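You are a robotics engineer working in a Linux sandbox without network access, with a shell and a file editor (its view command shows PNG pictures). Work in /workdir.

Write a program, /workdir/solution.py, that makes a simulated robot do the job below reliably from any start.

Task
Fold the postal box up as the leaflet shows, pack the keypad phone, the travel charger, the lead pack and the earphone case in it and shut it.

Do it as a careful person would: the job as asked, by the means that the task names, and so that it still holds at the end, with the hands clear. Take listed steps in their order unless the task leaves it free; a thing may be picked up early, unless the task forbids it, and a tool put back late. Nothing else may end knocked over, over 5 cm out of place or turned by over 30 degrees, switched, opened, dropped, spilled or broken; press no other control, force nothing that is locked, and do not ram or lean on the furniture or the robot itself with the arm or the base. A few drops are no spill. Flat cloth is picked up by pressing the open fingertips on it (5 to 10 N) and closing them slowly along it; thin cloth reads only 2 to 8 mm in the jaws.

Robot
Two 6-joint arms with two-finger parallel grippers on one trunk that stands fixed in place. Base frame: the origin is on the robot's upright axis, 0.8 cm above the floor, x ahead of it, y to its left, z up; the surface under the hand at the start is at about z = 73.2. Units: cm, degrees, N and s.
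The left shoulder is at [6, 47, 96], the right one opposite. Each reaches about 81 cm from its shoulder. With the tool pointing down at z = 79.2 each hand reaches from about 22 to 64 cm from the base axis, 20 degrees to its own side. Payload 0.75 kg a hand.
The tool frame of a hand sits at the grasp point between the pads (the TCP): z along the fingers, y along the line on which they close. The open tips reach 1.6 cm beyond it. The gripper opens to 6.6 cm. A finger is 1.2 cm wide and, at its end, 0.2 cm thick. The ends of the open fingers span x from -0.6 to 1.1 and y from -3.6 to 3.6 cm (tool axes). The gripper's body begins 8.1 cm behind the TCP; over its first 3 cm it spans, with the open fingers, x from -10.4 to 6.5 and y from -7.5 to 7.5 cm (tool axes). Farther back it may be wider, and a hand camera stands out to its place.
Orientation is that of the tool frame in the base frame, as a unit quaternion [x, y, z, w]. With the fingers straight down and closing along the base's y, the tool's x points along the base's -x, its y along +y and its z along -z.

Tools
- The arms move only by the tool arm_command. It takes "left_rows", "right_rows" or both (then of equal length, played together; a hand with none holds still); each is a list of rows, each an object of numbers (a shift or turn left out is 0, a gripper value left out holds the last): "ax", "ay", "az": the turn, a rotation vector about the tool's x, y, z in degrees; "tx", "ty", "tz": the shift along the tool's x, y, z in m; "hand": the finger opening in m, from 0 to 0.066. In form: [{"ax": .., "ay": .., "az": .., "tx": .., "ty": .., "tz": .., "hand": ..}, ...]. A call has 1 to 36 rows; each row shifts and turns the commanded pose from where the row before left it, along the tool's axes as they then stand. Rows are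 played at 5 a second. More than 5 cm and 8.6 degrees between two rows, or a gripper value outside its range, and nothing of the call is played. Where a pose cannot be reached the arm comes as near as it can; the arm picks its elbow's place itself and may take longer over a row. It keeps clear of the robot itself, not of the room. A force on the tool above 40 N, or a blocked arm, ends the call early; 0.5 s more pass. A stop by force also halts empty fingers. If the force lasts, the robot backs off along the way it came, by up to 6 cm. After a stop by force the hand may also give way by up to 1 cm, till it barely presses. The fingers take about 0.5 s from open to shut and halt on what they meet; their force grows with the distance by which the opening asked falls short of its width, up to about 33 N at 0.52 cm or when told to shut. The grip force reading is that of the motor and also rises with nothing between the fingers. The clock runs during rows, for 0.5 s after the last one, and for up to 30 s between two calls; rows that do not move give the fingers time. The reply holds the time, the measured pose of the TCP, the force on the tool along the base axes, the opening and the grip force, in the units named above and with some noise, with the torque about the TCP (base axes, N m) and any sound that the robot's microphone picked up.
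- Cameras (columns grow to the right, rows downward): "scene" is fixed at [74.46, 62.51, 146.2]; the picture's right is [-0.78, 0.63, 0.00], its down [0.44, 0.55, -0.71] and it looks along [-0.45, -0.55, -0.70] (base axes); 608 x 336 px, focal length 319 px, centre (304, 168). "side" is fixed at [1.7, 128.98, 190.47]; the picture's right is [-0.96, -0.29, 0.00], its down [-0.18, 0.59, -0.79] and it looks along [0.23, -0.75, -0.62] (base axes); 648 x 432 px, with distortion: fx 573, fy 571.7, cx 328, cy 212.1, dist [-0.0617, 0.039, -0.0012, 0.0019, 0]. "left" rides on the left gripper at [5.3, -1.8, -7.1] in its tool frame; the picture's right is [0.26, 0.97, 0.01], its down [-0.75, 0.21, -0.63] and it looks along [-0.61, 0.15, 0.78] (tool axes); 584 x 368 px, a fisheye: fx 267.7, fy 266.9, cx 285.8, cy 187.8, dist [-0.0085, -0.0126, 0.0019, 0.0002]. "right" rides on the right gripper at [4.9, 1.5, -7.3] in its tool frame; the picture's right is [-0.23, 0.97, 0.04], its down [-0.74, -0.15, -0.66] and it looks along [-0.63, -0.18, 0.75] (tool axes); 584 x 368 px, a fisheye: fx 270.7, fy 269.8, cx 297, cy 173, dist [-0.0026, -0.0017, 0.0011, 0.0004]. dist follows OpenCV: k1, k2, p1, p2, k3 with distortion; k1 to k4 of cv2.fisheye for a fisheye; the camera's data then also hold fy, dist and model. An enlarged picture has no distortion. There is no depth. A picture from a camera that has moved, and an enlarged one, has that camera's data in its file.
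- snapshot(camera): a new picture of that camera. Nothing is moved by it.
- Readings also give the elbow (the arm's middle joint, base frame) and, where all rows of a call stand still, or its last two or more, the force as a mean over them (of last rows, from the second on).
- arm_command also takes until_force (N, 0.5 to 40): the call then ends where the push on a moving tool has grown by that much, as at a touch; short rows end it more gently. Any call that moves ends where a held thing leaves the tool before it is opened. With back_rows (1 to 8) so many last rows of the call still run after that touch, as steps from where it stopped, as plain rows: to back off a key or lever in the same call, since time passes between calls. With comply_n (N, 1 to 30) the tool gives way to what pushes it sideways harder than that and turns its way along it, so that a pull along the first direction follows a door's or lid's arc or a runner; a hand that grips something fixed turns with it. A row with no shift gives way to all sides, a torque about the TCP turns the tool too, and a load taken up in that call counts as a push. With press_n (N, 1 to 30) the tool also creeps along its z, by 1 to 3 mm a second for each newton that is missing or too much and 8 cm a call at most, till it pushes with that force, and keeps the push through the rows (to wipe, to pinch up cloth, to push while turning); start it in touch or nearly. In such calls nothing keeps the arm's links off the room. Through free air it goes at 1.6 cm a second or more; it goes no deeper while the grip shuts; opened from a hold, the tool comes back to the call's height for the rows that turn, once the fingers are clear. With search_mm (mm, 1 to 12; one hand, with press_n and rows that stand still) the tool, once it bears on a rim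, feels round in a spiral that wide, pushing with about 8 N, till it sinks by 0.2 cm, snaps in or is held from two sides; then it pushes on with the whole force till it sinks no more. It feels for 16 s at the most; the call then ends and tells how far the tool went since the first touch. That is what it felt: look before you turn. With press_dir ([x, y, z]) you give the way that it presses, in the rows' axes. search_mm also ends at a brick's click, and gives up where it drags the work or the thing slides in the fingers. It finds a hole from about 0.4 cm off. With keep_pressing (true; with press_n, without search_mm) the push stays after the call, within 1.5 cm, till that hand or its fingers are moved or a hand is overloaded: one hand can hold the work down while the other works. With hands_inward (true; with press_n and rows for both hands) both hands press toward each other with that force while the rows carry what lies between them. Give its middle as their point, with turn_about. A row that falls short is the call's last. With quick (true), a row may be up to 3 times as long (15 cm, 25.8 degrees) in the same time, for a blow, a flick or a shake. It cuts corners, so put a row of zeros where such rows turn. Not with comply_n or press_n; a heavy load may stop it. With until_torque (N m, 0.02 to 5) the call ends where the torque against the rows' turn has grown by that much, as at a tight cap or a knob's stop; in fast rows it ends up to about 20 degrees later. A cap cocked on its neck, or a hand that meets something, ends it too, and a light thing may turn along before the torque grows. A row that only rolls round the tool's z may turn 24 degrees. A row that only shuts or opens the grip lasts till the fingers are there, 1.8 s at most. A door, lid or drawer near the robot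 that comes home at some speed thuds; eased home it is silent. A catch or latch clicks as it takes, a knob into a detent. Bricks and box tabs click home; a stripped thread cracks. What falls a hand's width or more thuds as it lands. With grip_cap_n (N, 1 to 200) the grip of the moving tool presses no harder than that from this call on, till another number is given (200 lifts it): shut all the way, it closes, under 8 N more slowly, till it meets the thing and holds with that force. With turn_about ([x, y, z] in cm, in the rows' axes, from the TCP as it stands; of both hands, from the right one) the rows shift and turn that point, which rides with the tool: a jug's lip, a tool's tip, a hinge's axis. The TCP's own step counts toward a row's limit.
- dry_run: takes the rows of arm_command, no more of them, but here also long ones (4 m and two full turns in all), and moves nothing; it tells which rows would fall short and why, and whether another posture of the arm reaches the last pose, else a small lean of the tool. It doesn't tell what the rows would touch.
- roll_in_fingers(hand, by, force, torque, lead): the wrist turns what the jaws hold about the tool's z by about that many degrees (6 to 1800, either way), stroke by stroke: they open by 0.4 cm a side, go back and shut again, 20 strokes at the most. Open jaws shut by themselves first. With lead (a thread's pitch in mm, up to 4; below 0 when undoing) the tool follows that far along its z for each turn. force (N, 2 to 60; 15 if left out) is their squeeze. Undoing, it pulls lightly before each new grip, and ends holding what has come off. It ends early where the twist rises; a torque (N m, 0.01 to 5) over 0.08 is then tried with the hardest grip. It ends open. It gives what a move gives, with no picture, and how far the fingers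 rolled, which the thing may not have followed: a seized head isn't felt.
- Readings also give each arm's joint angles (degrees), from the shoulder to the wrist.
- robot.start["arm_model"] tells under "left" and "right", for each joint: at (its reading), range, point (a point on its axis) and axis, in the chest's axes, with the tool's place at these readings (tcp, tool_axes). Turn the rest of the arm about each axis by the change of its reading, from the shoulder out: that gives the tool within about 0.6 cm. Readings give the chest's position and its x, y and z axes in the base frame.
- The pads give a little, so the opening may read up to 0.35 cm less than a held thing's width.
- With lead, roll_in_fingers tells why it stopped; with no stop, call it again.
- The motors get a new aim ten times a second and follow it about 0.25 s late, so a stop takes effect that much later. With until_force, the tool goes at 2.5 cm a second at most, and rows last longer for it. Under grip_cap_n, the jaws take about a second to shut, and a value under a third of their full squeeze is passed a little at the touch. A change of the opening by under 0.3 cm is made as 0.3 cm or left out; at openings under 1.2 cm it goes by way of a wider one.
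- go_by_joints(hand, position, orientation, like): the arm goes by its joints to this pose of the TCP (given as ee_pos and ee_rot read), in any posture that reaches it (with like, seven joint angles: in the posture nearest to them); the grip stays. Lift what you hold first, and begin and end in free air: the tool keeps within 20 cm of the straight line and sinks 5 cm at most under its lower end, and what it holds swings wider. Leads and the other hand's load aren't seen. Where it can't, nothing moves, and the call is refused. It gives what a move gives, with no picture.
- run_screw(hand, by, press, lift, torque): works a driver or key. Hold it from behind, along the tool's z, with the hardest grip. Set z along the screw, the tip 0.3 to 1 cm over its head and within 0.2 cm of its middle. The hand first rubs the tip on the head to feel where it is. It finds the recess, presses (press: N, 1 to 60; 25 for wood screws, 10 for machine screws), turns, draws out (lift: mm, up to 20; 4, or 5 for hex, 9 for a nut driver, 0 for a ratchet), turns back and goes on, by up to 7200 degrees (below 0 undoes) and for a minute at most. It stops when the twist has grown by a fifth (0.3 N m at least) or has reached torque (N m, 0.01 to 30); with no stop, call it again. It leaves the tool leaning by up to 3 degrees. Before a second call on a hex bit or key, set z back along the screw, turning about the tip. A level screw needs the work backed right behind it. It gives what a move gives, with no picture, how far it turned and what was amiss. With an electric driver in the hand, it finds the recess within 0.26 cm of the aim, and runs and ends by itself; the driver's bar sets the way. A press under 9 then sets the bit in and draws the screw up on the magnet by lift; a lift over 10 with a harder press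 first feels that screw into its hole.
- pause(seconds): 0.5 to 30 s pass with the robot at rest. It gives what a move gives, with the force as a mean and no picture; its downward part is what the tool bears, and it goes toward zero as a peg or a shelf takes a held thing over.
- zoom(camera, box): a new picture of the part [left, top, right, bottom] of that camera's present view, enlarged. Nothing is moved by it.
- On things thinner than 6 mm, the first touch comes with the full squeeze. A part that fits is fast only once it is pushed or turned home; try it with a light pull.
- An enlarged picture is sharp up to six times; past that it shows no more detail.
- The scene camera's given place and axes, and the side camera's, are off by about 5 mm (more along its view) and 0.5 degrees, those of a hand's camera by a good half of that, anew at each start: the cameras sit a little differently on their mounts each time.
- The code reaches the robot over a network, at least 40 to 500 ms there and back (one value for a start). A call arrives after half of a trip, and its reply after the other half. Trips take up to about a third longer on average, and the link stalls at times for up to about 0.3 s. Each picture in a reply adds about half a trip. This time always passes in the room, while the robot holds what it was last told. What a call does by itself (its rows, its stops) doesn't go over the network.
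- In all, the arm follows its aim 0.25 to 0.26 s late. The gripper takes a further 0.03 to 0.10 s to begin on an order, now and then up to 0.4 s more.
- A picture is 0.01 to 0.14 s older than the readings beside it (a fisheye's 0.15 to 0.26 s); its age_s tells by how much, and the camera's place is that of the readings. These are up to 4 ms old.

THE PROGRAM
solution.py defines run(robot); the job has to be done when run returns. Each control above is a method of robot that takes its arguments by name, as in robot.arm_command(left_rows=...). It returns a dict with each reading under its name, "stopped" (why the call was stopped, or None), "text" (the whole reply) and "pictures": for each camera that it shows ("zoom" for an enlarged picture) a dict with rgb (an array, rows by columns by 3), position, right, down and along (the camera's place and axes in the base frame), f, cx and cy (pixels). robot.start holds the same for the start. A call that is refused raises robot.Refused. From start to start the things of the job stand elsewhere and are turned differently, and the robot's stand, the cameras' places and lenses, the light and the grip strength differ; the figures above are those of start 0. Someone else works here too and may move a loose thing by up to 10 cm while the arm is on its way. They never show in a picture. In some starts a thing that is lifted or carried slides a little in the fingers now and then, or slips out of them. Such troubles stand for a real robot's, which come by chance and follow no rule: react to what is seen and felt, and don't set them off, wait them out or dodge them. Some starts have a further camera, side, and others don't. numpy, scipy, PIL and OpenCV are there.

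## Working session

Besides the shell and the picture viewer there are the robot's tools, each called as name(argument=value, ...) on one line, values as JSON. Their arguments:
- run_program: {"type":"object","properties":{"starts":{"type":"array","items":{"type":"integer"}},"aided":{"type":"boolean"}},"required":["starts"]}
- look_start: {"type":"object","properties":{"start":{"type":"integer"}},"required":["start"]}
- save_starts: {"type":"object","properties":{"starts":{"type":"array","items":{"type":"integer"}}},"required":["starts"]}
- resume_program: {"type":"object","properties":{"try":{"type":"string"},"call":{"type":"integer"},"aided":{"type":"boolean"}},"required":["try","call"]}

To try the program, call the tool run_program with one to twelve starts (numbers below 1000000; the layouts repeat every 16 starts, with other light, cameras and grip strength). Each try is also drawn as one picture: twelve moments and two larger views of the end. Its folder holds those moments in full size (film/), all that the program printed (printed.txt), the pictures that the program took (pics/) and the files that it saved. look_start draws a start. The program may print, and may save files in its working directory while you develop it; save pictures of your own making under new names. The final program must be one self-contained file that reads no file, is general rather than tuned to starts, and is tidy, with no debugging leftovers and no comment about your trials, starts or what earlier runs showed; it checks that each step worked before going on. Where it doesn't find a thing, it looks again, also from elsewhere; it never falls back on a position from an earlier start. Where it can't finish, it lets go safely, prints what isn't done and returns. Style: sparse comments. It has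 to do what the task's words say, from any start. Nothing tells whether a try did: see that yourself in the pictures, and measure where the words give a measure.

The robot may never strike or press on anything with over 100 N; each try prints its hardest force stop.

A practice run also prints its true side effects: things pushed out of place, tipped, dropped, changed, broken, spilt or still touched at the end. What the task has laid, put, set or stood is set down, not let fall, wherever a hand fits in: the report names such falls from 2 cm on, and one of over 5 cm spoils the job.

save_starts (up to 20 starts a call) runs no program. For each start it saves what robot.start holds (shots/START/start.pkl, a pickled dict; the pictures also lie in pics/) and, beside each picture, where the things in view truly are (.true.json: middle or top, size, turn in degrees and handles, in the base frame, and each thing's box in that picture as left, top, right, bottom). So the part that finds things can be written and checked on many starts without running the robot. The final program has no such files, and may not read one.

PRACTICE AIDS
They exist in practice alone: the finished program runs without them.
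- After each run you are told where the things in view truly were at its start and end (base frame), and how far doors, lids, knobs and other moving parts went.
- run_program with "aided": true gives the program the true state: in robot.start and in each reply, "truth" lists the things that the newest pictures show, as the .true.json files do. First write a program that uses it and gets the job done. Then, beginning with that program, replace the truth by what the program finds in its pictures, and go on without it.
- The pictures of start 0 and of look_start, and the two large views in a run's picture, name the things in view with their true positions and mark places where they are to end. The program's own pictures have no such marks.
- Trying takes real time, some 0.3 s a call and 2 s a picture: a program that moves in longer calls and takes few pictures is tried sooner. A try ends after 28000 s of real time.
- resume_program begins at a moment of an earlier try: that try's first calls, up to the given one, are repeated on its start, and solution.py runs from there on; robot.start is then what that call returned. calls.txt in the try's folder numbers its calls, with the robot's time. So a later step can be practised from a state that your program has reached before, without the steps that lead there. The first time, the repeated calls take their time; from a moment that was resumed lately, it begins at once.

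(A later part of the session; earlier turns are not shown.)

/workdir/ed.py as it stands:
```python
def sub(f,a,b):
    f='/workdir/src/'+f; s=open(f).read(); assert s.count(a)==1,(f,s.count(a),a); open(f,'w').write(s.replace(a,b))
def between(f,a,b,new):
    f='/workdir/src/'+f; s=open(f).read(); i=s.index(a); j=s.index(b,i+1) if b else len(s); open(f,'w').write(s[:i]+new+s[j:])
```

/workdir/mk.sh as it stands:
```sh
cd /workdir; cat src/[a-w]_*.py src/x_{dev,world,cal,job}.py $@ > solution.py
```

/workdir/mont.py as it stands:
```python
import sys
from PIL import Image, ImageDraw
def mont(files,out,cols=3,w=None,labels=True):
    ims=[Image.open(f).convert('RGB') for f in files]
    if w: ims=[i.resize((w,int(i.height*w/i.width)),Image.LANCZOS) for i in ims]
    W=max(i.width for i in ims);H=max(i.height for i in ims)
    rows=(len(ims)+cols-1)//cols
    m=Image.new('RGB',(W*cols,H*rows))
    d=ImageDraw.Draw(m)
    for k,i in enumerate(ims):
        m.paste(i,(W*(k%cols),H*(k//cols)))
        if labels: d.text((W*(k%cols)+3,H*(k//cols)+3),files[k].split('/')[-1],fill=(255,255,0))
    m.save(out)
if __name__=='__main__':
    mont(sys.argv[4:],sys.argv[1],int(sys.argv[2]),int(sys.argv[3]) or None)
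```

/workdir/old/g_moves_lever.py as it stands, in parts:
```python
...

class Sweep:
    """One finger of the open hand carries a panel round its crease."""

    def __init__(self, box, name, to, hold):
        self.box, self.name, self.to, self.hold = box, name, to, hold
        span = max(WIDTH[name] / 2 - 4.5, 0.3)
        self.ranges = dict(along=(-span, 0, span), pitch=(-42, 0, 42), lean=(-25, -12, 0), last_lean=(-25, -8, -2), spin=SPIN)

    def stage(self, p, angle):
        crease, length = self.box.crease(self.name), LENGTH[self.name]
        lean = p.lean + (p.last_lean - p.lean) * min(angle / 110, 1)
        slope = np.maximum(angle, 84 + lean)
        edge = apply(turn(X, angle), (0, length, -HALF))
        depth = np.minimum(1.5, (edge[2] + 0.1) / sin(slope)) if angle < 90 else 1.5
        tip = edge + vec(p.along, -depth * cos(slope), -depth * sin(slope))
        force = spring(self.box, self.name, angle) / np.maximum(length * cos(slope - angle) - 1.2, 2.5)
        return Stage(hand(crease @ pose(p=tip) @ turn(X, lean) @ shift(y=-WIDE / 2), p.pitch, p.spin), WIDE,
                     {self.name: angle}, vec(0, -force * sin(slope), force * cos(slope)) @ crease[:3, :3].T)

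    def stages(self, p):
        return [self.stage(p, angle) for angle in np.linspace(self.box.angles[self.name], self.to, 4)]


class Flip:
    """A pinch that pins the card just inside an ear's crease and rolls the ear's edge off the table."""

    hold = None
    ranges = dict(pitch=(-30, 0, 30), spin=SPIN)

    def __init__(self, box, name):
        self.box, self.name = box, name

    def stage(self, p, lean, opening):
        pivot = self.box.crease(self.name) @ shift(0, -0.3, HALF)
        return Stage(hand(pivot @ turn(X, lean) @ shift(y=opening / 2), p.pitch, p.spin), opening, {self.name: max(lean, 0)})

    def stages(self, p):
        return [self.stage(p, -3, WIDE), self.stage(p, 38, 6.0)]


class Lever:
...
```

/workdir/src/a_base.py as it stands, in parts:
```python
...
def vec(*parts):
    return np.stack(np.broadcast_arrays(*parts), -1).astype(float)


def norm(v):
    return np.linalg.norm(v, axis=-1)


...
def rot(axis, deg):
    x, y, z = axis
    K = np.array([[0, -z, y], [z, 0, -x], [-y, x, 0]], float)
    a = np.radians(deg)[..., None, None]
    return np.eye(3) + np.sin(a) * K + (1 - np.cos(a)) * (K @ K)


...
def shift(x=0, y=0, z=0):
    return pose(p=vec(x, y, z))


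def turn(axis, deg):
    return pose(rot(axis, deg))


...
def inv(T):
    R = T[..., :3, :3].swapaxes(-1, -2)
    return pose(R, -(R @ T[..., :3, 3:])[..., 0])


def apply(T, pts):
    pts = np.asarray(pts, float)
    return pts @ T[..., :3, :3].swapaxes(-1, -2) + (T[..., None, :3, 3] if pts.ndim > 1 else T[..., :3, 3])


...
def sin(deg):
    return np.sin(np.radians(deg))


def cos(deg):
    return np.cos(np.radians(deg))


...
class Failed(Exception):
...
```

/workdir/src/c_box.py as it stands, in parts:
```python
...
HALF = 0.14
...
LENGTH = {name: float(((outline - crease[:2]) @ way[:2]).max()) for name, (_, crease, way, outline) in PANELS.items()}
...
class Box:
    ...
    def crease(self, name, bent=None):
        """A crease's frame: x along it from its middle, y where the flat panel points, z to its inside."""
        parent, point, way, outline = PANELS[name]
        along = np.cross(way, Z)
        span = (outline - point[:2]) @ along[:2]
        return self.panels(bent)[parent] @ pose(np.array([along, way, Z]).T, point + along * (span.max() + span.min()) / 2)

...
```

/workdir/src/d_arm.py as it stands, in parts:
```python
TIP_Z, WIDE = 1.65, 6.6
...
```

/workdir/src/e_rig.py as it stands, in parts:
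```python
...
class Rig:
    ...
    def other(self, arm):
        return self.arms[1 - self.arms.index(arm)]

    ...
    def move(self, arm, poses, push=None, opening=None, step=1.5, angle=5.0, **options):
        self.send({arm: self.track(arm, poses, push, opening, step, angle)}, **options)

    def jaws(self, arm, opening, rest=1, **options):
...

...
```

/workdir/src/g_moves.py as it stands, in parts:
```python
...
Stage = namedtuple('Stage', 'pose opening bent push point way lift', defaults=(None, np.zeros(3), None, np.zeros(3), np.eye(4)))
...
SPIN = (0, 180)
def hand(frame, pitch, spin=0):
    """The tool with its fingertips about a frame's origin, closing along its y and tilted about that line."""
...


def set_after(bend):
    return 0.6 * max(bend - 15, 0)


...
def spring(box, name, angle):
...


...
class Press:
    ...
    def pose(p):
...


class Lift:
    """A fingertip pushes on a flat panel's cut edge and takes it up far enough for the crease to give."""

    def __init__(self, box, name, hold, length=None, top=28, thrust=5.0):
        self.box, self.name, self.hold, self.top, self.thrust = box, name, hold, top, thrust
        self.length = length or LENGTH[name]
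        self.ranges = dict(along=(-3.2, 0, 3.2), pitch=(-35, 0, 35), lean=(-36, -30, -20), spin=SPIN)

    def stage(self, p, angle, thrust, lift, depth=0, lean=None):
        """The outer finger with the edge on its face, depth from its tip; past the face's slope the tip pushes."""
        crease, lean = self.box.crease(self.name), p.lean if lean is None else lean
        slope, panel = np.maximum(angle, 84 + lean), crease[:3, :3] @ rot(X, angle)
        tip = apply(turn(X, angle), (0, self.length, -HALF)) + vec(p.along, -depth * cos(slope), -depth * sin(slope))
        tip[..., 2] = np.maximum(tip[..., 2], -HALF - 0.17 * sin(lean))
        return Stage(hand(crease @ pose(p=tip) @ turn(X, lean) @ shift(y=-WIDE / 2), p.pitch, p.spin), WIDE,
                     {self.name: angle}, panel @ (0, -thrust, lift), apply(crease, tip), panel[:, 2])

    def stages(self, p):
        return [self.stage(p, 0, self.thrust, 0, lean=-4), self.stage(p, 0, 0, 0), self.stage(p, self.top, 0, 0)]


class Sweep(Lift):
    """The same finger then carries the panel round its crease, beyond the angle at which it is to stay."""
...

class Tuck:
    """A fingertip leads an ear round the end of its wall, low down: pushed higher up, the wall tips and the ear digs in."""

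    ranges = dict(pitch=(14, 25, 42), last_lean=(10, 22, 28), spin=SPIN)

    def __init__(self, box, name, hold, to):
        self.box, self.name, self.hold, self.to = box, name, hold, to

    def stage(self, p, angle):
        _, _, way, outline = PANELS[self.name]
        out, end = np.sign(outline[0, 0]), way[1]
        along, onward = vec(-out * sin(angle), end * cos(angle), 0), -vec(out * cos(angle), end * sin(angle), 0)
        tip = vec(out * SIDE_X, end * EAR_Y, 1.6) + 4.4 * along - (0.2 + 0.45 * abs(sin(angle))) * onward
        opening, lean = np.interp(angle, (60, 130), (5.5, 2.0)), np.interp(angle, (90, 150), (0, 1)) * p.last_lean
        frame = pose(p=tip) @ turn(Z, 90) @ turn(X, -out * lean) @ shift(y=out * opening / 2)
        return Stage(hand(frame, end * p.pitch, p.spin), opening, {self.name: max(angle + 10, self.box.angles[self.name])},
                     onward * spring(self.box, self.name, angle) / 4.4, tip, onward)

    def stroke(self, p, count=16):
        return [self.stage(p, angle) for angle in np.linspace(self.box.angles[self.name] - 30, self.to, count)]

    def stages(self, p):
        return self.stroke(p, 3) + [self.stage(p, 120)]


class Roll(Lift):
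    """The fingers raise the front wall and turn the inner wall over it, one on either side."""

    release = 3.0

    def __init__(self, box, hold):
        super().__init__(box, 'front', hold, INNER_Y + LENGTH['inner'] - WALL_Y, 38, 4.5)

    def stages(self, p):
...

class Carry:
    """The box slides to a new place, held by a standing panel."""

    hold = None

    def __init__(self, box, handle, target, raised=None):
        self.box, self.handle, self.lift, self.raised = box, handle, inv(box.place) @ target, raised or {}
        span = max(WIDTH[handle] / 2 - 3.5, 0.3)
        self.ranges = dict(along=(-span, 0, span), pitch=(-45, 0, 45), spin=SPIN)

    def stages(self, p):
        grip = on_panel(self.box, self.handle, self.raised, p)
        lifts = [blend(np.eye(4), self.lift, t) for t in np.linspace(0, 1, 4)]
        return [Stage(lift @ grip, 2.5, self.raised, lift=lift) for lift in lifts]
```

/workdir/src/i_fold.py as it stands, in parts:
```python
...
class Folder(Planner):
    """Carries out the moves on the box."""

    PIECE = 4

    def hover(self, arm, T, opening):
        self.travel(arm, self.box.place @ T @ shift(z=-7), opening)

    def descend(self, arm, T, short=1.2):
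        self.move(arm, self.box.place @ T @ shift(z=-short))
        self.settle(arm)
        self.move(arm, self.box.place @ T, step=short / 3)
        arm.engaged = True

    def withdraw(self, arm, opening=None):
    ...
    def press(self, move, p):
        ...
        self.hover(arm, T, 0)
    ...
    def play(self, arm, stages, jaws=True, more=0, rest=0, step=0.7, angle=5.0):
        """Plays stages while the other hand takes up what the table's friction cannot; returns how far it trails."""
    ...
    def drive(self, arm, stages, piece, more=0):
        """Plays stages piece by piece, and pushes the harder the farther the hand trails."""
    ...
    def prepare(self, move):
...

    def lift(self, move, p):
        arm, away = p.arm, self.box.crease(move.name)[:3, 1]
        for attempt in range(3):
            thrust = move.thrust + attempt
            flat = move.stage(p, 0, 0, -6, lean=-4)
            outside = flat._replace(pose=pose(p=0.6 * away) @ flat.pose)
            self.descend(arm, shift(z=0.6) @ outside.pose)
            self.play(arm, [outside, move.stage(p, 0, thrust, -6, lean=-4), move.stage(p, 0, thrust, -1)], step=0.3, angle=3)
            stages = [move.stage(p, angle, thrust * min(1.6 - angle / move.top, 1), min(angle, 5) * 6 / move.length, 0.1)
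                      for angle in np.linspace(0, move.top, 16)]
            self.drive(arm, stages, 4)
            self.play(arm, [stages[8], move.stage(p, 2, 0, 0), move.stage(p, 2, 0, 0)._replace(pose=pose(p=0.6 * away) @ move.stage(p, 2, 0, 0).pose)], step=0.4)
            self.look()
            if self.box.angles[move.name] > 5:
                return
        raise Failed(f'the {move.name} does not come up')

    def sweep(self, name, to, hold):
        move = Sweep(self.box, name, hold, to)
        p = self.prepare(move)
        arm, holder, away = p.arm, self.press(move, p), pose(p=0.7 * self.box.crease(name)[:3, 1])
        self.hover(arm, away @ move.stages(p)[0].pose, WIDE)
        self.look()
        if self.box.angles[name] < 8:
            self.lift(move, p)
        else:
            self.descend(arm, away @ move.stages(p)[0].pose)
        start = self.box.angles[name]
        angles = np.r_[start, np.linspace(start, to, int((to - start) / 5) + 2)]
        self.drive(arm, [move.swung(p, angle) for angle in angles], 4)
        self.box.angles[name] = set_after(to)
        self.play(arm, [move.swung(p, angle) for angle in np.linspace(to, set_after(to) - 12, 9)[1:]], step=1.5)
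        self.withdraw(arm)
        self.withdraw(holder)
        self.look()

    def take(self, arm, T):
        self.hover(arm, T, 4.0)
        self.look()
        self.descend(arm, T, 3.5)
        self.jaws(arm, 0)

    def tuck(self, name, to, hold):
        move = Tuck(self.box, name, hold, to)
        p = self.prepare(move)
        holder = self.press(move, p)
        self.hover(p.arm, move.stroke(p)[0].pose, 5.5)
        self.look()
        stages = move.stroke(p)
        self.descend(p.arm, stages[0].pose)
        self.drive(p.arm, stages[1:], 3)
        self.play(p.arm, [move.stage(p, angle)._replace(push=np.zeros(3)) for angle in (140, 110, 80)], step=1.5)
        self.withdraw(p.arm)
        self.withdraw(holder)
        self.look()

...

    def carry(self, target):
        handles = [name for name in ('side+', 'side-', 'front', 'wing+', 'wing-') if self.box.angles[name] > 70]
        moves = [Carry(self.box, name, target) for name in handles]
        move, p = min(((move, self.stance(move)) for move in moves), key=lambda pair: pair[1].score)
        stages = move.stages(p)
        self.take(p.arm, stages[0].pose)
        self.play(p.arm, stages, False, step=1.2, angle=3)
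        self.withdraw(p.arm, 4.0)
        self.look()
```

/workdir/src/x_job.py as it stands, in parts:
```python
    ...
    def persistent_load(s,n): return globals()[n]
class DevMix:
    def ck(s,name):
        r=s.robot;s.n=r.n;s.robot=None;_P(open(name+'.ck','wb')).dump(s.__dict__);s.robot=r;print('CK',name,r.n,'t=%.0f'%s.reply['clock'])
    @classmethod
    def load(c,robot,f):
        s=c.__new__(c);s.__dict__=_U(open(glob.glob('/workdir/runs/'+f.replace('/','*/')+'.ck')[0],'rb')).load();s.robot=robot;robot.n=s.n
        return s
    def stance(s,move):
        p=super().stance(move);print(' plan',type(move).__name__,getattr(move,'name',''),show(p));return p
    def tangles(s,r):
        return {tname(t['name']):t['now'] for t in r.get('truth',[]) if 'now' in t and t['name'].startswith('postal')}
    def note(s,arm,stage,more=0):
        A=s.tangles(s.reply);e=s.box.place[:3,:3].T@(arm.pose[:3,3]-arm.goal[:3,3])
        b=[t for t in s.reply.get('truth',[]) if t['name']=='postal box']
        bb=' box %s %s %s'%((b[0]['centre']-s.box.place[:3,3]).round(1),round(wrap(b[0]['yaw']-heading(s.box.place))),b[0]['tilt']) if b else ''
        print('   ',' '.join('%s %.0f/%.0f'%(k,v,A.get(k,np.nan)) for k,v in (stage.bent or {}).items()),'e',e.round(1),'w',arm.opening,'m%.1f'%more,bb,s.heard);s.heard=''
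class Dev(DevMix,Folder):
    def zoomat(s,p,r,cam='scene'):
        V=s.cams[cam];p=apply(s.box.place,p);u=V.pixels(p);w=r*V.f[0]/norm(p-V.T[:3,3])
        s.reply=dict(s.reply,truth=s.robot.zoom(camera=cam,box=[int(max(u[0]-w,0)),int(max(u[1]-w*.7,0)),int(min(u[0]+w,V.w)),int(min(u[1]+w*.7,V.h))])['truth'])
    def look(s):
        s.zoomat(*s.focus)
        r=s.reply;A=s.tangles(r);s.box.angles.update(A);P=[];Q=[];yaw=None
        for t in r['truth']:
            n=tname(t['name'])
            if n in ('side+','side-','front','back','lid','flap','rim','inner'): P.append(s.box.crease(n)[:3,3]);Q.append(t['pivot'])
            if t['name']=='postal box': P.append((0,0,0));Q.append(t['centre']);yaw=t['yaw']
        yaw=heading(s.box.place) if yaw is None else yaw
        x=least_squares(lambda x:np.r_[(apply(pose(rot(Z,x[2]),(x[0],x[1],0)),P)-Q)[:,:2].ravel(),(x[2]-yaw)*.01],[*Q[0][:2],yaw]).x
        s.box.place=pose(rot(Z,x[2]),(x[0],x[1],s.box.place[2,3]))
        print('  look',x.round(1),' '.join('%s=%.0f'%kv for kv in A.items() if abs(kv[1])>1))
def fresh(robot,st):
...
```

```bash
cd /workdir && python - <<'EOF'
from ed import *
between('g_moves.py','class Lift:','class Tuck:','''class Sweep:
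    """A fingertip takes a flat panel up by its cut edge, gets under it and carries it round its crease."""

    def __init__(self, box, name, hold, to, top=28, thrust=5.0):
        self.box, self.name, self.hold, self.to, self.top, self.thrust = box, name, hold, to, top, thrust
        self.last = name
        self.ranges = dict(along=(-3.2, 0, 3.2), pitch=(-35, 0, 35), lean=(-36, -30, -20), last_lean=(-25, -8, -2), spin=SPIN)

    def bent(self, angle):
        return {self.name: angle}

    def edge(self, bent=None):
        """The cut edge in the crease's frame, and the slope of the panel that it belongs to."""
        T = inv(self.box.crease(self.name)) @ self.box.crease(self.last, bent)
        T = T @ turn(X, {**self.box.angles, **(bent or {})}[self.last])
        return apply(T, (0, LENGTH[self.last], -HALF)), (np.degrees(np.arctan2(T[2, 1], T[1, 1])) + 45) % 360 - 45

    def stage(self, p, bent, lean, thrust=0, lift=0, depth=0, opening=WIDE, inner=False):
        """The edge lies on a finger, depth from its tip; on a panel steeper than the finger, the tip pushes."""
        crease, (edge, angle) = self.box.crease(self.name), self.edge(bent)
        slope, panel = np.maximum(angle, (114 if inner else 84) + lean), crease[:3, :3] @ rot(X, angle)
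        tip = edge + vec(p.along, -depth * cos(slope), -depth * sin(slope))
        tip[..., 2] = np.maximum(tip[..., 2], -HALF - 0.17 * sin(lean))
        frame = crease @ pose(p=tip) @ turn(X, lean) @ shift(y=opening / 2 if inner else -opening / 2)
        return Stage(hand(frame, p.pitch, p.spin), opening, bent, panel @ (0, -thrust, lift), apply(crease, tip), panel[:, 2])

    def beside(self, p):
        stage = self.stage(p, {}, -4) if self.edge()[0][2] < 0.4 else self.swung(p, self.box.angles[self.name])
        return Stage(pose(p=0.7 * self.box.crease(self.name)[:3, 1] + 0.4 * Z) @ stage.pose, WIDE)

    def swung(self, p, angle):
        rest = self.box.angles[self.name]
        depth = np.interp(angle, (rest + 25, rest + 55), (min(self.edge()[0][2] + HALF, 1.2), 1.2))
        bent, lean = self.bent(angle), p.lean + (p.last_lean - p.lean) * min(angle / 110, 1)
        lift = spring(self.box, self.name, bent[self.name]) / (norm(self.edge(bent)[0]) - np.interp(angle, (60, 80), (0, depth)))
        return self.stage(p, bent, lean, np.interp(angle, (15, 45), (0.4 * self.thrust, 0)), lift, depth)

    def stages(self, p):
        rest = self.box.angles[self.name]
        return [self.beside(p), self.stage(p, {}, p.lean, self.thrust)] + [
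            self.swung(p, angle) for angle in np.linspace(rest, self.to, 4)[1:]]


class Roll(Sweep):
    """The front wall comes up; then one finger keeps it there while the other turns the inner wall over it."""

    def __init__(self, box, hold):
        super().__init__(box, 'front', hold, 110, 24, 3.0)
        self.last = 'inner'

    def bent(self, angle):
        curl = np.interp(angle, (0, 15, 58, 85, 110), (0, 13, 30, 60, 85))
        return {'front': min(angle, 88), 'rim': curl / 2, 'inner': curl / 2}

    def rolled(self, p, front, curl):
        bent, lean = {'front': front, 'rim': curl / 2, 'inner': curl / 2}, np.interp(curl, (90, 160), (-27, 3))
        edge, angle = self.edge(bent)
        opening = (HALF - edge[1] + 2.5 * cos(angle)) / cos(lean) if curl > 85 else 3.4
        stage = self.stage(p, bent, lean, 0, 0, 2.5, opening, True)
        inward = -self.box.crease('front')[:3, 1]
        push = spring(self.box, 'front', front) / np.interp(curl, (60, 180), (12, 3.5)) * inward
        return stage._replace(push=push - spring(self.box, 'inner', curl / 2) / 2.3 * sin(curl) * Z, way=inward)

    def stroke(self, p):
        front, curl = self.box.angles['front'], self.box.angles['rim'] + self.box.angles['inner']
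        path = [*np.linspace((front - 12, curl), (90, max(curl, 65)), 9), *np.linspace((90, max(curl, 65)), (90, 180), 10)[1:]]
        return [self.rolled(p, *angles) for angles in path]

    def stages(self, p):
        return super().stages(p) + [self.rolled(p, 90, curl) for curl in (80, 170)]


''')
between('g_moves.py','class Roll(Lift):','class Carry:','')
between('i_fold.py','    def lift(','    def take(','''    def lift(self, move, p):
        """Takes a flat panel up by friction, far enough for its edge to stay off the table."""
        arm = p.arm
        for thrust in move.thrust * np.array([1, 1.2, 1.4, 1, 1.6]):
            self.descend(arm, move.beside(p).pose)
            if move.edge()[0][2] >= 0.4:
                return
            flat = move.stage(p, {}, -4, 0, -6)
            self.play(arm, [flat._replace(pose=shift(z=-0.4) @ move.beside(p).pose), move.stage(p, {}, -4, thrust, -6),
                            move.stage(p, {}, p.lean, thrust, -1)], step=0.3, angle=3)
            stages = [move.stage(p, move.bent(angle), p.lean, thrust * min(1.5 - angle / move.top, 1),
                                 min(angle / 8, 1) * 0.9 * move.thrust, 0.1) for angle in np.linspace(0, move.top, 16)]
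            self.drive(arm, stages, 4)
            self.play(arm, [stages[8], move.beside(p)], step=0.4)
            self.look()
        raise Failed(f'the {move.name} does not come up')

    def swing(self, move, p):
        start = self.box.angles[move.name]
        angles = np.r_[start, np.linspace(start, move.to, int((move.to - start) / 5) + 2)]
        self.drive(p.arm, [move.swung(p, angle) for angle in angles], 4)
        back = [move.swung(p, angle)._replace(push=np.zeros(3)) for angle in np.linspace(move.to, set_after(move.to) - 15, 9)[1:]]
        self.play(p.arm, back, step=1.5)
        self.box.angles.update({name: set_after(angle) for name, angle in move.bent(move.to).items()})
        self.withdraw(p.arm)

    def begin(self, move):
        p = self.prepare(move)
        self.press(move, p)
        self.hover(p.arm, *move.stages(p)[0][:2])
        self.look()
        return p

    def end(self, p):
        self.withdraw(p.arm)
        self.withdraw(self.other(p.arm))
        self.look()

    def sweep(self, move):
        p = self.begin(move)
        self.lift(move, p)
        self.swing(move, p)
        self.end(p)

    def roll(self, move):
        p = self.begin(move)
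        if self.box.angles['front'] < 30:
            self.lift(move, p)
            self.swing(move, p)
            self.look()
        stages = move.stroke(p)
        self.hover(p.arm, *stages[0][:2])
        self.descend(p.arm, stages[0].pose)
        self.drive(p.arm, stages[1:], 2)
        self.jaws(p.arm, 0, rest=3)
        self.note(p.arm, stages[-1])
        self.withdraw(p.arm, 3.0)
        self.end(p)

''')
between('i_fold.py','    def tuck(','    def carry(','''    def tuck(self, move):
        p = self.begin(move)
        stages = move.stroke(p)
        self.descend(p.arm, stages[0].pose)
        self.drive(p.arm, stages[1:], 5)
        self.play(p.arm, [move.stage(p, angle)._replace(push=np.zeros(3)) for angle in (140, 110, 80)], step=1.5)
        self.end(p)

''')
sub('i_fold.py','''    PIECE = 4

''','')
EOF
cat > /tmp/m.py <<'EOF'
def main(robot):
    J=Dev.load(robot,'037/b-');J.focus=((0,-12,3),13)
    J.roll(Roll(J.box,base));J.ck('a')
EOF
bash mk.sh /tmp/m.py
```

```text
(no output)
```

resume_program(try="037_start6", call=201, aided=true)

```text
start 6: the program ran to its end; ended at 453 s after 56 calls; force stops 0; side effects: post box inner is still touched; picture: runs/038_start6/film.png
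truly, at the start (base frame, cm): postal box middle [42.6, 4.8, 75.0], turned -170.0 degrees; keypad phone middle [28.9, 32.0, 75.7], turned 128.0 degrees; postal box inside top [42.6, 4.6, 75.1], turned -170.0 degrees; travel charger middle [50.0, 32.9, 75.8], turned 174.0 degrees; lead pack middle [46.4, -41.3, 75.8], turned -123.0 degrees; earphone case middle [38.7, -36.0, 75.8], turned -59.0 degrees; postal box right front ear middle [27.2, 13.6, 75.0], turned to -0.0 degrees (shut 90.0, open 0.0); postal box right lid wing middle [33.9, -19.1, 75.0], turned to 0.0 degrees (shut 90.0, open 0.0); postal box right side middle [29.1, 2.5, 75.0], turned to 0.0 degrees (shut 90.0, open 0.0); postal box right back ear middle [31.0, -8.4, 75.0], turned to 0.0 degrees (shut 90.0, open 0.0); postal box front wall middle [40.7, 15.7, 75.0], turned to -0.0 degrees (shut 90.0, open 0.0); postal box wall top middle [40.2, 18.5, 75.0], turned to -0.0 degrees (shut 90.0, open 0.0); postal box lid middle [46.2, -16.6, 75.0], turned to 0.0 degrees (shut 90.0, open 0.0); postal box inner wall middle [39.7, 21.2, 75.0], turned to -0.0 degrees (shut 90.0, open 0.0); postal box back wall middle [44.4, -6.2, 75.0], turned to -0.0 degrees (shut 90.0, open 0.0); postal box lid flap middle [48.0, -26.6, 75.0], turned to 0.0 degrees (shut 90.0, open 0.0)
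truly, at the end (base frame, cm): postal box middle [45.3, -3.7, 75.0], turned -178.0 degrees; keypad phone middle [28.9, 32.0, 75.7], turned 128.0 degrees; postal box inside top [45.3, -3.9, 75.1], turned -178.0 degrees; travel charger middle [50.0, 32.9, 75.8], turned 174.0 degrees; lead pack middle [46.6, -42.1, 75.8], turned -118.0 degrees; earphone case middle [34.2, -37.6, 75.8], turned -49.0 degrees; postal box inner wall middle [45.0, 4.5, 82.5], turned to 2.1 degrees (shut 90.0, open 0.0); postal box wall top middle [44.9, 5.8, 80.1], turned to 38.8 degrees (shut 90.0, open 0.0); postal box right back ear middle [36.4, -12.5, 78.1], turned to 86.7 degrees (shut 90.0, open 0.0); postal box back wall middle [45.7, -14.8, 75.0], turned to -0.0 degrees (shut 90.0, open 0.0); postal box front wall middle [44.9, 5.5, 77.4], turned to 78.2 degrees (shut 90.0, open 0.0); postal box right front ear middle [35.9, 4.3, 78.2], turned to 88.9 degrees (shut 90.0, open 0.0); postal box left front ear middle [54.0, 5.2, 78.2], turned to 85.6 degrees (shut 90.0, open 0.0); postal box right side middle [33.4, -4.1, 77.3], turned to 73.8 degrees (shut 90.0, open 0.0); postal box left back ear middle [54.8, -12.1, 78.1], turned to 80.7 degrees (shut 90.0, open 0.0); postal box lid middle [46.1, -25.4, 75.0], turned to 0.0 degrees (shut 90.0, open 0.0)
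truly, parts that move: postal box right front ear turns from 90 (shut) to 0 (open) degrees: -0 at the start, -37.5 to 172 on the way, 88.9 at the end; postal box right lid wing turns from 90 (shut) to 0 (open) degrees: 0 at the start, 0 to 0 on the way, 0 at the end; postal box right side turns from 90 (shut) to 0 (open) degrees: 0 at the start, 0 to 86.7 on the way, 73.8 at the end; postal box right back ear turns from 90 (shut) to 0 (open) degrees: 0 at the start, -37.6 to 168.7 on the way, 86.7 at the end; postal box front wall turns from 90 (shut) to 0 (open) degrees: -0 at the start, -0 to 104.8 on the way, 78.2 at the end; postal box wall top turns from 90 (shut) to 0 (open) degrees: -0 at the start, -0 to 66.2 on the way, 38.8 at the end; postal box lid turns from 90 (shut) to 0 (open) degrees: 0 at the start, -0.1 to 0 on the way, 0 at the end; postal box inner wall turns from 90 (shut) to 0 (open) degrees: -0 at the start, -0 to 12.5 on the way, 2.1 at the end
rim 2/1 inner 2/1 e [ 0.4  0.1 -0.5] w 6.6 m0.0  box [-0. -0.  0.] 0 0 
    front 11/8 rim 5/8 inner 5/7 e [ 0.4  0.1 -0.1] w 6.6 m1.6  box [-0. -0.  0.] 0 0 
    front 18/14 rim 7/12 inner 7/11 e [0.4 0.3 0. ] w 6.6 m1.7  box [-0.  -0.1  0. ] 0 0 
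    front 24/20 rim 8/13 inner 8/11 e [0.4 0.3 0. ] w 6.6 m1.4  box [-0.  -0.1  0. ] 0 0 
     e [-0.2 -0.2  0. ] w 6.57 m0.0  box [-0.  -0.1  0. ] 0 0 
  look [  45.2   -3.2 -178. ] inner=1 rim=1 back ear+=87 front=6 side+=78 front ear-=84 front ear+=89 back ear-=81
    front 16/13 rim 7/4 inner 7/4 e [-0.1 -0.6 -0.5] w 6.6 m0.0  box [-0.  0.  0.] 0 0 
    front 36/40 rim 11/10 inner 11/9 e [0.1 0.4 0.3] w 6.6 m1.5  box [-0.  -0.1  0. ] 0 0 
    front 56/63 rim 15/8 inner 15/7 e [0.2 0.4 0.3] w 6.6 m0.8  box [-0.  -0.1  0. ] 0 0 
    front 75/92 rim 25/8 inner 25/7 e [0.3 0.6 0.3] w 6.59 m0.3  box [-0.  -0.1  0. ] 0 0 
    front 88/100 rim 35/26 inner 35/12 e [0.3 0.5 0.5] w 6.58 m-0.2  box [-0.  -0.1  0. ] 0 0 
    front 88/100 rim 42/41 inner 42/12 e [0.3 0.7 0.7] w 6.53 m0.5  box [-0.  -0.1  0. ] 0 0 
    front 88/99 rim 42/43 inner 42/12 e [0.3 0.7 0.6] w 6.53 m2.1  box [-0.  -0.1  0. ] 0 0 
    front 88/99 rim 42/47 inner 42/12 e [0.4 0.8 0.4] w 6.53 m3.5  box [-0.  -0.1  0. ] 0 0 
    front 42/55 rim 12/22 inner 12/2 e [ 0.1 -0.  -0.2] w 6.57 m0.0  box [-0.  -0.1  0. ] 0 0 
  look [  45.2   -3.3 -178. ] back ear+=87 inner=2 side+=74 rim=22 back ear-=81 front=55 front ear+=89 side-=70
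    front 55/56 rim 17/22 inner 17/2 e [-0.  -0.5 -0.4] w 3.35 m0.0  box [-0. -0.  0.] 0 0 
    front 66/70 rim 22/22 inner 22/2 e [ 0.1 -0.3 -0.3] w 3.35 m0.6  box [-0. -0.  0.] 0 0 
    front 78/86 rim 27/22 inner 27/2 e [ 0.2 -0.1 -0.3] w 3.35 m0.9  box [-0. -0.  0.] 0 0 
    front 90/96 rim 32/34 inner 32/4 e [ 0.3 -0.1 -0.2] w 3.35 m1.1  box [-0. -0.  0.] 0 0 
    front 90/102 rim 45/43 inner 45/7 e [0.3 0.3 0.1] w 2.97 m1.2  box [-0. -0.  0.] 0 0 
    front 90/104 rim 58/55 inner 58/8 e [0.2 0.8 0.7] w 2.67 m0.8  box [-0. -0.  0.] 0 0 
    front 90/105 rim 71/55 inner 71/8 e [0.2 1.2 1.5] w 2.05 m-0.0  box [-0. -0.  0.] 0 0 
    front 90/105 rim 84/56 inner 84/8 e [0.3 1.9 2.1] w 1.45 m-1.3  box [-0. -0.  0.] 0 0 
    front 90/102 rim 90/59 inner 90/8 e [0.3 2.1 2.3] w 0.96 m-3.2  box [-0. -0.  0.] 0 0 
    front 90/95 rim 90/65 inner 90/8 e [0.3 2.  2.5] w 0.0 m0.0  box [-0. -0.  0.] 0 0 
  look [  45.3   -3.7 -177.8] inner=2 rim=39 back ear+=87 front=78 front ear+=89 front ear-=86 side+=74 back ear-=81
CK a 257 t=453
```

```bash
cd /workdir && head -12 runs/038*/printed.txt | cut -c1-150; python mont.py /tmp/b.png 2 600 $(ls runs/038*/pics/*.png | tail -2)
```

```text
 plan Roll front along=0.1 pitch=-6.2 lean=-29.1 last_lean=-11.8 spin=0.0 hx=3.6 hy=4.9 hturn=107.2 hlean=14.7 hpitch=27.6 fault=0.0 score=0.2 left
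  look [  45.2   -3.1 -177.5] back ear+=87 side+=78 back ear-=81 front ear+=89 front ear-=84
     e [ 0.5  0.2 -0.2] w 6.6 m0.0  box [-0. -0.  0.] 0 0 
    front 5/3 rim 2/1 inner 2/1 e [ 0.4  0.1 -0.5] w 6.6 m0.0  box [-0. -0.  0.] 0 0 
    front 11/8 rim 5/8 inner 5/7 e [ 0.4  0.1 -0.1] w 6.6 m1.6  box [-0. -0.  0.] 0 0 
    front 18/14 rim 7/12 inner 7/11 e [0.4 0.3 0. ] w 6.6 m1.7  box [-0.  -0.1  0. ] 0 0 
    front 24/20 rim 8/13 inner 8/11 e [0.4 0.3 0. ] w 6.6 m1.4  box [-0.  -0.1  0. ] 0 0 
     e [-0.2 -0.2  0. ] w 6.57 m0.0  box [-0.  -0.1  0. ] 0 0 
  look [  45.2   -3.2 -178. ] inner=1 rim=1 back ear+=87 front=6 side+=78 front ear-=84 front ear+=89 back ear-=81
    front 16/13 rim 7/4 inner 7/4 e [-0.1 -0.6 -0.5] w 6.6 m0.0  box [-0.  0.  0.] 0 0 
    front 36/40 rim 11/10 inner 11/9 e [0.1 0.4 0.3] w 6.6 m1.5  box [-0.  -0.1  0. ] 0 0 
    front 56/63 rim 15/8 inner 15/7 e [0.2 0.4 0.3] w 6.6 m0.8  box [-0.  -0.1  0. ] 0 0 
```

View /tmp/b.png

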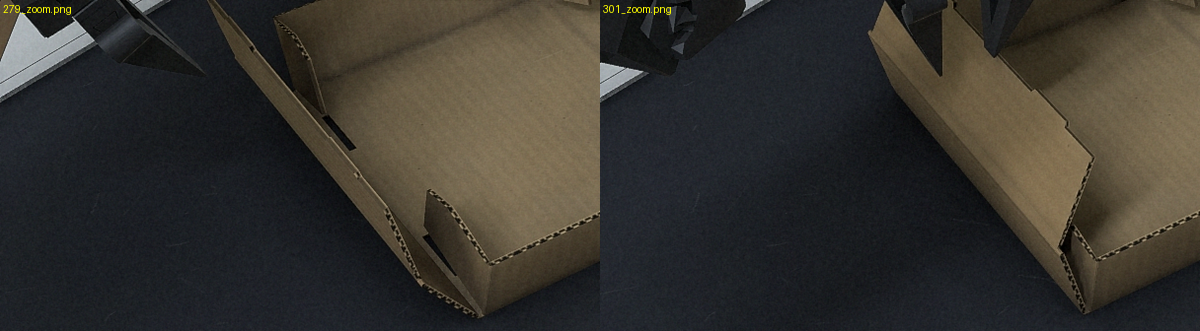

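```bash
cd /workdir && python - <<'EOF'
from ed import *
between('g_moves.py','class Roll(Sweep):','class Tuck:','''class Roll(Sweep):
    """The front wall comes up; then one finger keeps it there while the other turns the inner wall over it."""

    CREASES = ('front', 'rim', 'inner')
    LIFT = [(0, 0, 0), (10, 9, 8), (13, 14, 11), (11, 25, 12), (9, 36, 12)]
    SWING = [(15, 28, 6), (45, 37, 9), (60, 47, 12), (62, 63, 14), (66, 65, 42)]
    STROKE = [(60, 52, 36), (70, 63, 47), (81, 70, 57), (86, 79, 72), (89, 90, 90)]

    def __init__(self, box, hold):
        super().__init__(box, 'front', hold, 173, 57, 3.0)
        self.last = 'inner'

    def along(self, path, angle):
        """The three creases' shares of the inner wall's slope."""
        rest = [self.box.angles[name] for name in self.CREASES]
        path = np.array([(rest[0] - 20, *rest[1:]), rest] + [row for row in path if sum(row) > sum(rest) + 15])
        return {name: np.interp(angle, path.sum(1), column) for name, column in zip(self.CREASES, path.T)}

    def bent(self, angle):
        return self.along(self.LIFT if self.flat() else self.SWING, angle)

    def rolled(self, p, angle):
        bent, lean = self.along(self.STROKE, angle), np.interp(angle, (175, 250), (-32, 3))
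        tip = self.edge(bent)[0] - 2.4 * vec(0, cos(angle), sin(angle))
        opening = min((HALF + tip @ rot(X, bent['front'])[:, 2]) / sin(bent['front'] - lean), 4)
        stage = self.stage(p, bent, lean, 0, 0, 2.4, max(opening, 3.0) if angle < 150 else opening, True)
        way = self.box.crease('front')[:3, :3] @ rot(X, bent['front'])[:, 2]
        push = spring(self.box, 'front', bent['front']) / np.interp(angle, (180, 270), (10, 3.5)) * way
        return stage._replace(push=push + spring(self.box, 'inner', bent['inner']) / 2.3 * min(cos(angle), 0) * Z, way=way)

    def stroke(self, p):
        return [self.rolled(p, angle) for angle in np.linspace(self.edge()[1] - 10, 269, 22)]

    def stages(self, p):
        return super().stages(p) + [self.rolled(p, angle) for angle in (160, 260)]


''')
between('g_moves.py','    def beside(','class Roll(','''    def flat(self):
        return self.edge()[0][2] < 0.4

    def beside(self, p):
        stage = self.stage(p, {}, -4) if self.flat() else self.swung(p, self.edge()[1])
        return Stage(pose(p=0.7 * self.box.crease(self.name)[:3, 1] + 0.4 * Z) @ stage.pose, WIDE)

    def lifted(self, p, angle, thrust):
        return self.stage(p, self.bent(angle), p.lean + 0.7 * max(angle - 30, 0), thrust, min(angle / 8, 1) * 0.9 * self.thrust, 0.1)

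    def swung(self, p, angle):
        edge, rest = self.edge()
        depth = np.interp(angle, (rest + 25, rest + 55), (min(edge[2] + HALF, 1.2), 1.2))
        bent, lean = self.bent(angle), p.lean + (p.last_lean - p.lean) * min(angle / 110, 1)
        lift = spring(self.box, self.last, bent[self.last]) / (LENGTH[self.last] - np.interp(angle, (60, 80), (0, depth)))
        return self.stage(p, bent, lean, np.interp(angle, (15, 45), (0.4 * self.thrust, 0)), lift, depth)

    def stages(self, p):
        return [self.beside(p), self.stage(p, {}, p.lean, self.thrust)] + [
            self.swung(p, angle) for angle in np.linspace(self.edge()[1], self.to, 4)[1:]]


''')
sub('g_moves.py','''    def bent(self, angle):
        return self.along(self.LIFT if self.flat() else self.SWING, angle)''','''    def bent(self, angle, first=False):
        return self.along(self.LIFT if first else self.SWING, angle)''')
sub('g_moves.py','''    def bent(self, angle):
        return {''','''    def bent(self, angle, first=False):
        return {''')
sub('g_moves.py','self.stage(p, self.bent(angle), p.lean + 0.7','self.stage(p, self.bent(angle, True), p.lean + 0.7')
sub('i_fold.py','''            if move.edge()[0][2] >= 0.4:''','''            if not move.flat():''')
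between('i_fold.py','            stages = [move.stage(p, move.bent(angle)','            self.drive(arm, stages, 4)','''            stages = [move.lifted(p, t * move.top, thrust * min(1.5 - t, 1)) for t in np.linspace(0, 1, 16)]
''')
between('i_fold.py','        start = self.box.angles[move.name]','    def begin(','''        start = move.edge()[1]
        angles = np.r_[start, np.linspace(start, move.to, int((move.to - start) / 5) + 2)]
        self.drive(p.arm, [move.swung(p, angle) for angle in angles], 4)
        sets = {name: max(set_after(angle), self.box.angles[name]) for name, angle in move.bent(move.to).items()}
        self.box.angles.update(sets)
        back = [move.swung(p, angle) for angle in np.linspace(move.to, move.edge()[1] - 15, 9)[1:]]
        self.play(p.arm, back, step=1.5)
        self.withdraw(p.arm)

''')
between('x_job.py',"        print('   ',' '.join('%s %.0f/%.0f'","class Dev(","""        if s.verbose: print('   ',' '.join('%.0f/%.0f'%(v,A.get(k,np.nan)) for k,v in (stage.bent or {}).items()),'|',' '.join('%.0f'%A.get(k,np.nan) for k in s.watch),'e',e.round(1),'w',arm.opening,'m%.1f'%more,bb if s.verbose>1 else '',s.heard)
        s.heard=''
""")
sub('x_job.py','class DevMix:\n','class DevMix:\n    verbose=1;watch=()\n')
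EOF
cat > /tmp/m.py <<'EOF'
def main(robot):
    J=fresh(robot,6);J.focus=((0,-3,0),17)
    for n in ('side+','side-'): J.sweep(Sweep(J.box,n,base,171))
    J.ck('a');J.watch=('side+','side-')
    for n in ('back ear+','back ear-','front ear+','front ear-'): J.tuck(Tuck(J.box,n,base,163))
    J.ck('b');J.focus=((0,-12,3),13);J.watch=('side+','side-','front ear+','front ear-')
    J.roll(Roll(J.box,base));J.ck('c')
EOF
bash mk.sh /tmp/m.py
```

```text
(no output)
```

run_program(starts=[6], aided=true)

```text
start 6: the program ran to its end; ended at 459 s after 265 calls; force stops 0; side effects: post box inner is still touched; picture: runs/039_start6/film.png
truly, at the start (base frame, cm): postal box middle [42.6, 4.8, 75.0], turned -170.0 degrees; keypad phone middle [28.9, 32.0, 75.7], turned 128.0 degrees; postal box inside top [42.6, 4.6, 75.1], turned -170.0 degrees; travel charger middle [50.0, 32.9, 75.8], turned 174.0 degrees; lead pack middle [46.4, -41.3, 75.8], turned -123.0 degrees; earphone case middle [38.7, -36.0, 75.8], turned -59.0 degrees; postal box right front ear middle [27.2, 13.6, 75.0], turned to -0.0 degrees (shut 90.0, open 0.0); postal box right lid wing middle [33.9, -19.1, 75.0], turned to 0.0 degrees (shut 90.0, open 0.0); postal box right side middle [29.1, 2.5, 75.0], turned to 0.0 degrees (shut 90.0, open 0.0); postal box right back ear middle [31.0, -8.4, 75.0], turned to 0.0 degrees (shut 90.0, open 0.0); postal box front wall middle [40.7, 15.7, 75.0], turned to -0.0 degrees (shut 90.0, open 0.0); postal box wall top middle [40.2, 18.5, 75.0], turned to -0.0 degrees (shut 90.0, open 0.0); postal box lid middle [46.2, -16.6, 75.0], turned to 0.0 degrees (shut 90.0, open 0.0); postal box inner wall middle [39.7, 21.2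, 75.0], turned to -0.0 degrees (shut 90.0, open 0.0); postal box back wall middle [44.4, -6.2, 75.0], turned to -0.0 degrees (shut 90.0, open 0.0); postal box lid flap middle [48.0, -26.6, 75.0], turned to 0.0 degrees (shut 90.0, open 0.0)
truly, at the end (base frame, cm): postal box middle [39.6, -3.1, 75.0], turned -168.0 degrees; keypad phone middle [28.9, 32.0, 75.7], turned 128.0 degrees; postal box inside top [39.6, -3.2, 75.1], turned -168.0 degrees; travel charger middle [50.0, 32.9, 75.8], turned 174.0 degrees; lead pack middle [46.4, -41.3, 75.8], turned -123.0 degrees; earphone case middle [35.0, -39.3, 75.8], turned -62.0 degrees; postal box inner wall middle [38.1, 4.0, 82.8], turned to 2.7 degrees (shut 90.0, open 0.0); postal box wall top middle [37.9, 4.9, 80.2], turned to 13.1 degrees (shut 90.0, open 0.0); postal box right back ear middle [32.1, -13.4, 78.3], turned to 84.6 degrees (shut 90.0, open 0.0); postal box left front ear middle [47.2, 6.5, 78.3], turned to 100.9 degrees (shut 90.0, open 0.0); postal box front wall middle [37.9, 5.2, 77.4], turned to 94.2 degrees (shut 90.0, open 0.0); postal box back wall middle [41.9, -14.0, 75.0], turned to -0.0 degrees (shut 90.0, open 0.0); postal box right side middle [27.8, -5.5, 77.3], turned to 68.7 degrees (shut 90.0, open 0.0); postal box left side middle [51.4, -0.6, 77.3], turned to 68.0 degrees (shut 90.0, open 0.0); postal box left back ear middle [50.7, -9.5, 78.3], turned to 83.9 degrees (shut 90.0, open 0.0); postal box right front ear middle [28.8, 2.6, 78.3], turned to 101.1 degrees (shut 90.0, open 0.0)
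truly, parts that move: postal box right front ear turns from 90 (shut) to 0 (open) degrees: -0 at the start, -78.9 to 172 on the way, 101.1 at the end; postal box right lid wing turns from 90 (shut) to 0 (open) degrees: 0 at the start, 0 to 0 on the way, 0 at the end; postal box right side turns from 90 (shut) to 0 (open) degrees: 0 at the start, 0 to 161.2 on the way, 68.7 at the end; postal box right back ear turns from 90 (shut) to 0 (open) degrees: 0 at the start, -78.9 to 163.8 on the way, 84.6 at the end; postal box front wall turns from 90 (shut) to 0 (open) degrees: -0 at the start, -0 to 116.4 on the way, 94.2 at the end; postal box wall top turns from 90 (shut) to 0 (open) degrees: -0 at the start, -0 to 26.7 on the way, 13.1 at the end; postal box lid turns from 90 (shut) to 0 (open) degrees: 0 at the start, 0 to 0 on the way, -0 at the end; postal box inner wall turns from 90 (shut) to 0 (open) degrees: -0 at the start, -0 to 14.1 on the way, 2.7 at the end
79 front ear-=82 front ear+=89 back ear-=84 side-=76
     | 79 76 89 82 e [ 0.3  0.2 -0.1] w 6.6 m0.0  
    4/5 4/3 3/3 | 79 76 89 82 e [ 0.2  0.1 -0.1] w 6.6 m0.0  
    10/10 9/8 8/7 | 79 76 89 82 e [ 0.2  0.1 -0.1] w 6.6 m0.2  
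    12/15 18/12 11/11 | 79 76 89 82 e [0.2 0.1 0.1] w 6.6 m0.2  
    9/16 36/17 12/14 | 79 76 89 82 e [ 0.1 -0.2  0. ] w 6.6 m-0.1  
    9/15 36/21 12/14 | 79 76 89 82 e [ 0.1 -0.1  0.1] w 6.6 m0.2  
     | 79 76 89 82 e [ 0.  -0.   0.1] w 6.59 m0.0  
  look [  39.6   -2.7 -167.5] rim=9 front=2 back ear+=85 side+=79 front ear-=82 front ear+=89 back ear-=84 side-=76
    6/5 14/11 2/2 | 79 76 89 82 e [ 0.2 -0.2 -0.2] w 6.6 m0.0  
    12/12 24/18 5/6 | 79 76 89 82 e [ 0.1 -0.3 -0.3] w 6.6 m0.8  
    23/22 31/27 7/12 | 79 76 89 82 e [ 0.1 -0.1  0.1] w 6.6 m1.5  
    37/41 35/26 8/11 | 79 76 89 82 e [0.1 0.2 0.3] w 6.6 m1.5  
    50/57 40/24 10/10 | 79 76 89 82 e [0.1 0.2 0.2] w 6.6 m1.1  
    60/73 47/22 12/8 | 79 76 89 84 e [0.2 0.2 0.2] w 6.6 m0.8  
    62/86 63/19 14/6 | 79 76 89 88 e [0.1 0.2 0.1] w 6.6 m0.5  
    64/93 64/18 30/5 | 79 76 108 103 e [-0.  -0.   0.1] w 6.6 m0.3  
    66/97 65/25 42/7 | 78 75 137 124 e [-0.   0.2  0.6] w 6.6 m0.6  
    66/98 65/25 42/7 | 78 74 144 130 e [-0.   0.2  0.5] w 6.6 m2.9  
    66/99 65/25 42/7 | 77 73 147 133 e [-0.1  0.2  0.3] w 6.6 m4.8  
    16/53 30/11 16/2 | 76 72 89 82 e [-0.  -0.1 -0.1] w 6.59 m0.0  
  look [  39.5   -2.8 -167.8] back ear+=85 inner=2 side+=76 rim=11 front ear+=89 back ear-=84 front ear-=82 front=53 side-=72
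    54/58 16/11 6/2 | 76 72 89 82 e [-0.2 -0.1 -0.1] w 2.99 m0.0  
    55/65 27/11 15/2 | 76 72 89 82 e [-0.2 -0.  -0. ] w 2.99 m0.3  
    57/70 37/12 23/2 | 76 72 89 82 e [-0.1 -0.3 -0.3] w 2.98 m0.4  
    59/77 47/12 31/2 | 76 72 89 85 e [ 0.  -0.2 -0.3] w 2.98 m1.1  
    63/88 55/12 39/2 | 76 72 89 89 e [ 0.1 -0.1 -0.4] w 2.98 m1.8  
    69/97 62/12 46/2 | 75 72 126 115 e [ 0.1 -0.  -0.1] w 2.97 m2.3  
    77/105 68/18 53/2 | 70 70 154 152 e [-0.   0.2  0.4] w 2.6 m2.4  
    83/110 73/23 62/2 | 64 64 156 155 e [-0.4  0.4  1. ] w 2.36 m1.9  
    86/114 80/21 73/2 | 58 58 157 156 e [-0.5  0.8  1.4] w 1.97 m1.1  
    88/116 87/16 84/2 | 54 54 157 156 e [-0.5  1.5  1.8] w 1.29 m-0.2  
    89/116 90/14 90/2 | 53 53 153 153 e [-0.5  1.7  2. ] w 1.01 m-2.4  
    89/108 90/12 90/2 | 56 56 137 136 e [-0.4  1.2  1.7] w 0.0 m0.0  
  look [  39.6   -3.1 -168.1] inner=3 rim=13 back ear+=85 front ear-=101 front=94 side+=69 side-=68 back ear-=84 front ear+=101
CK c 265 t=458
```

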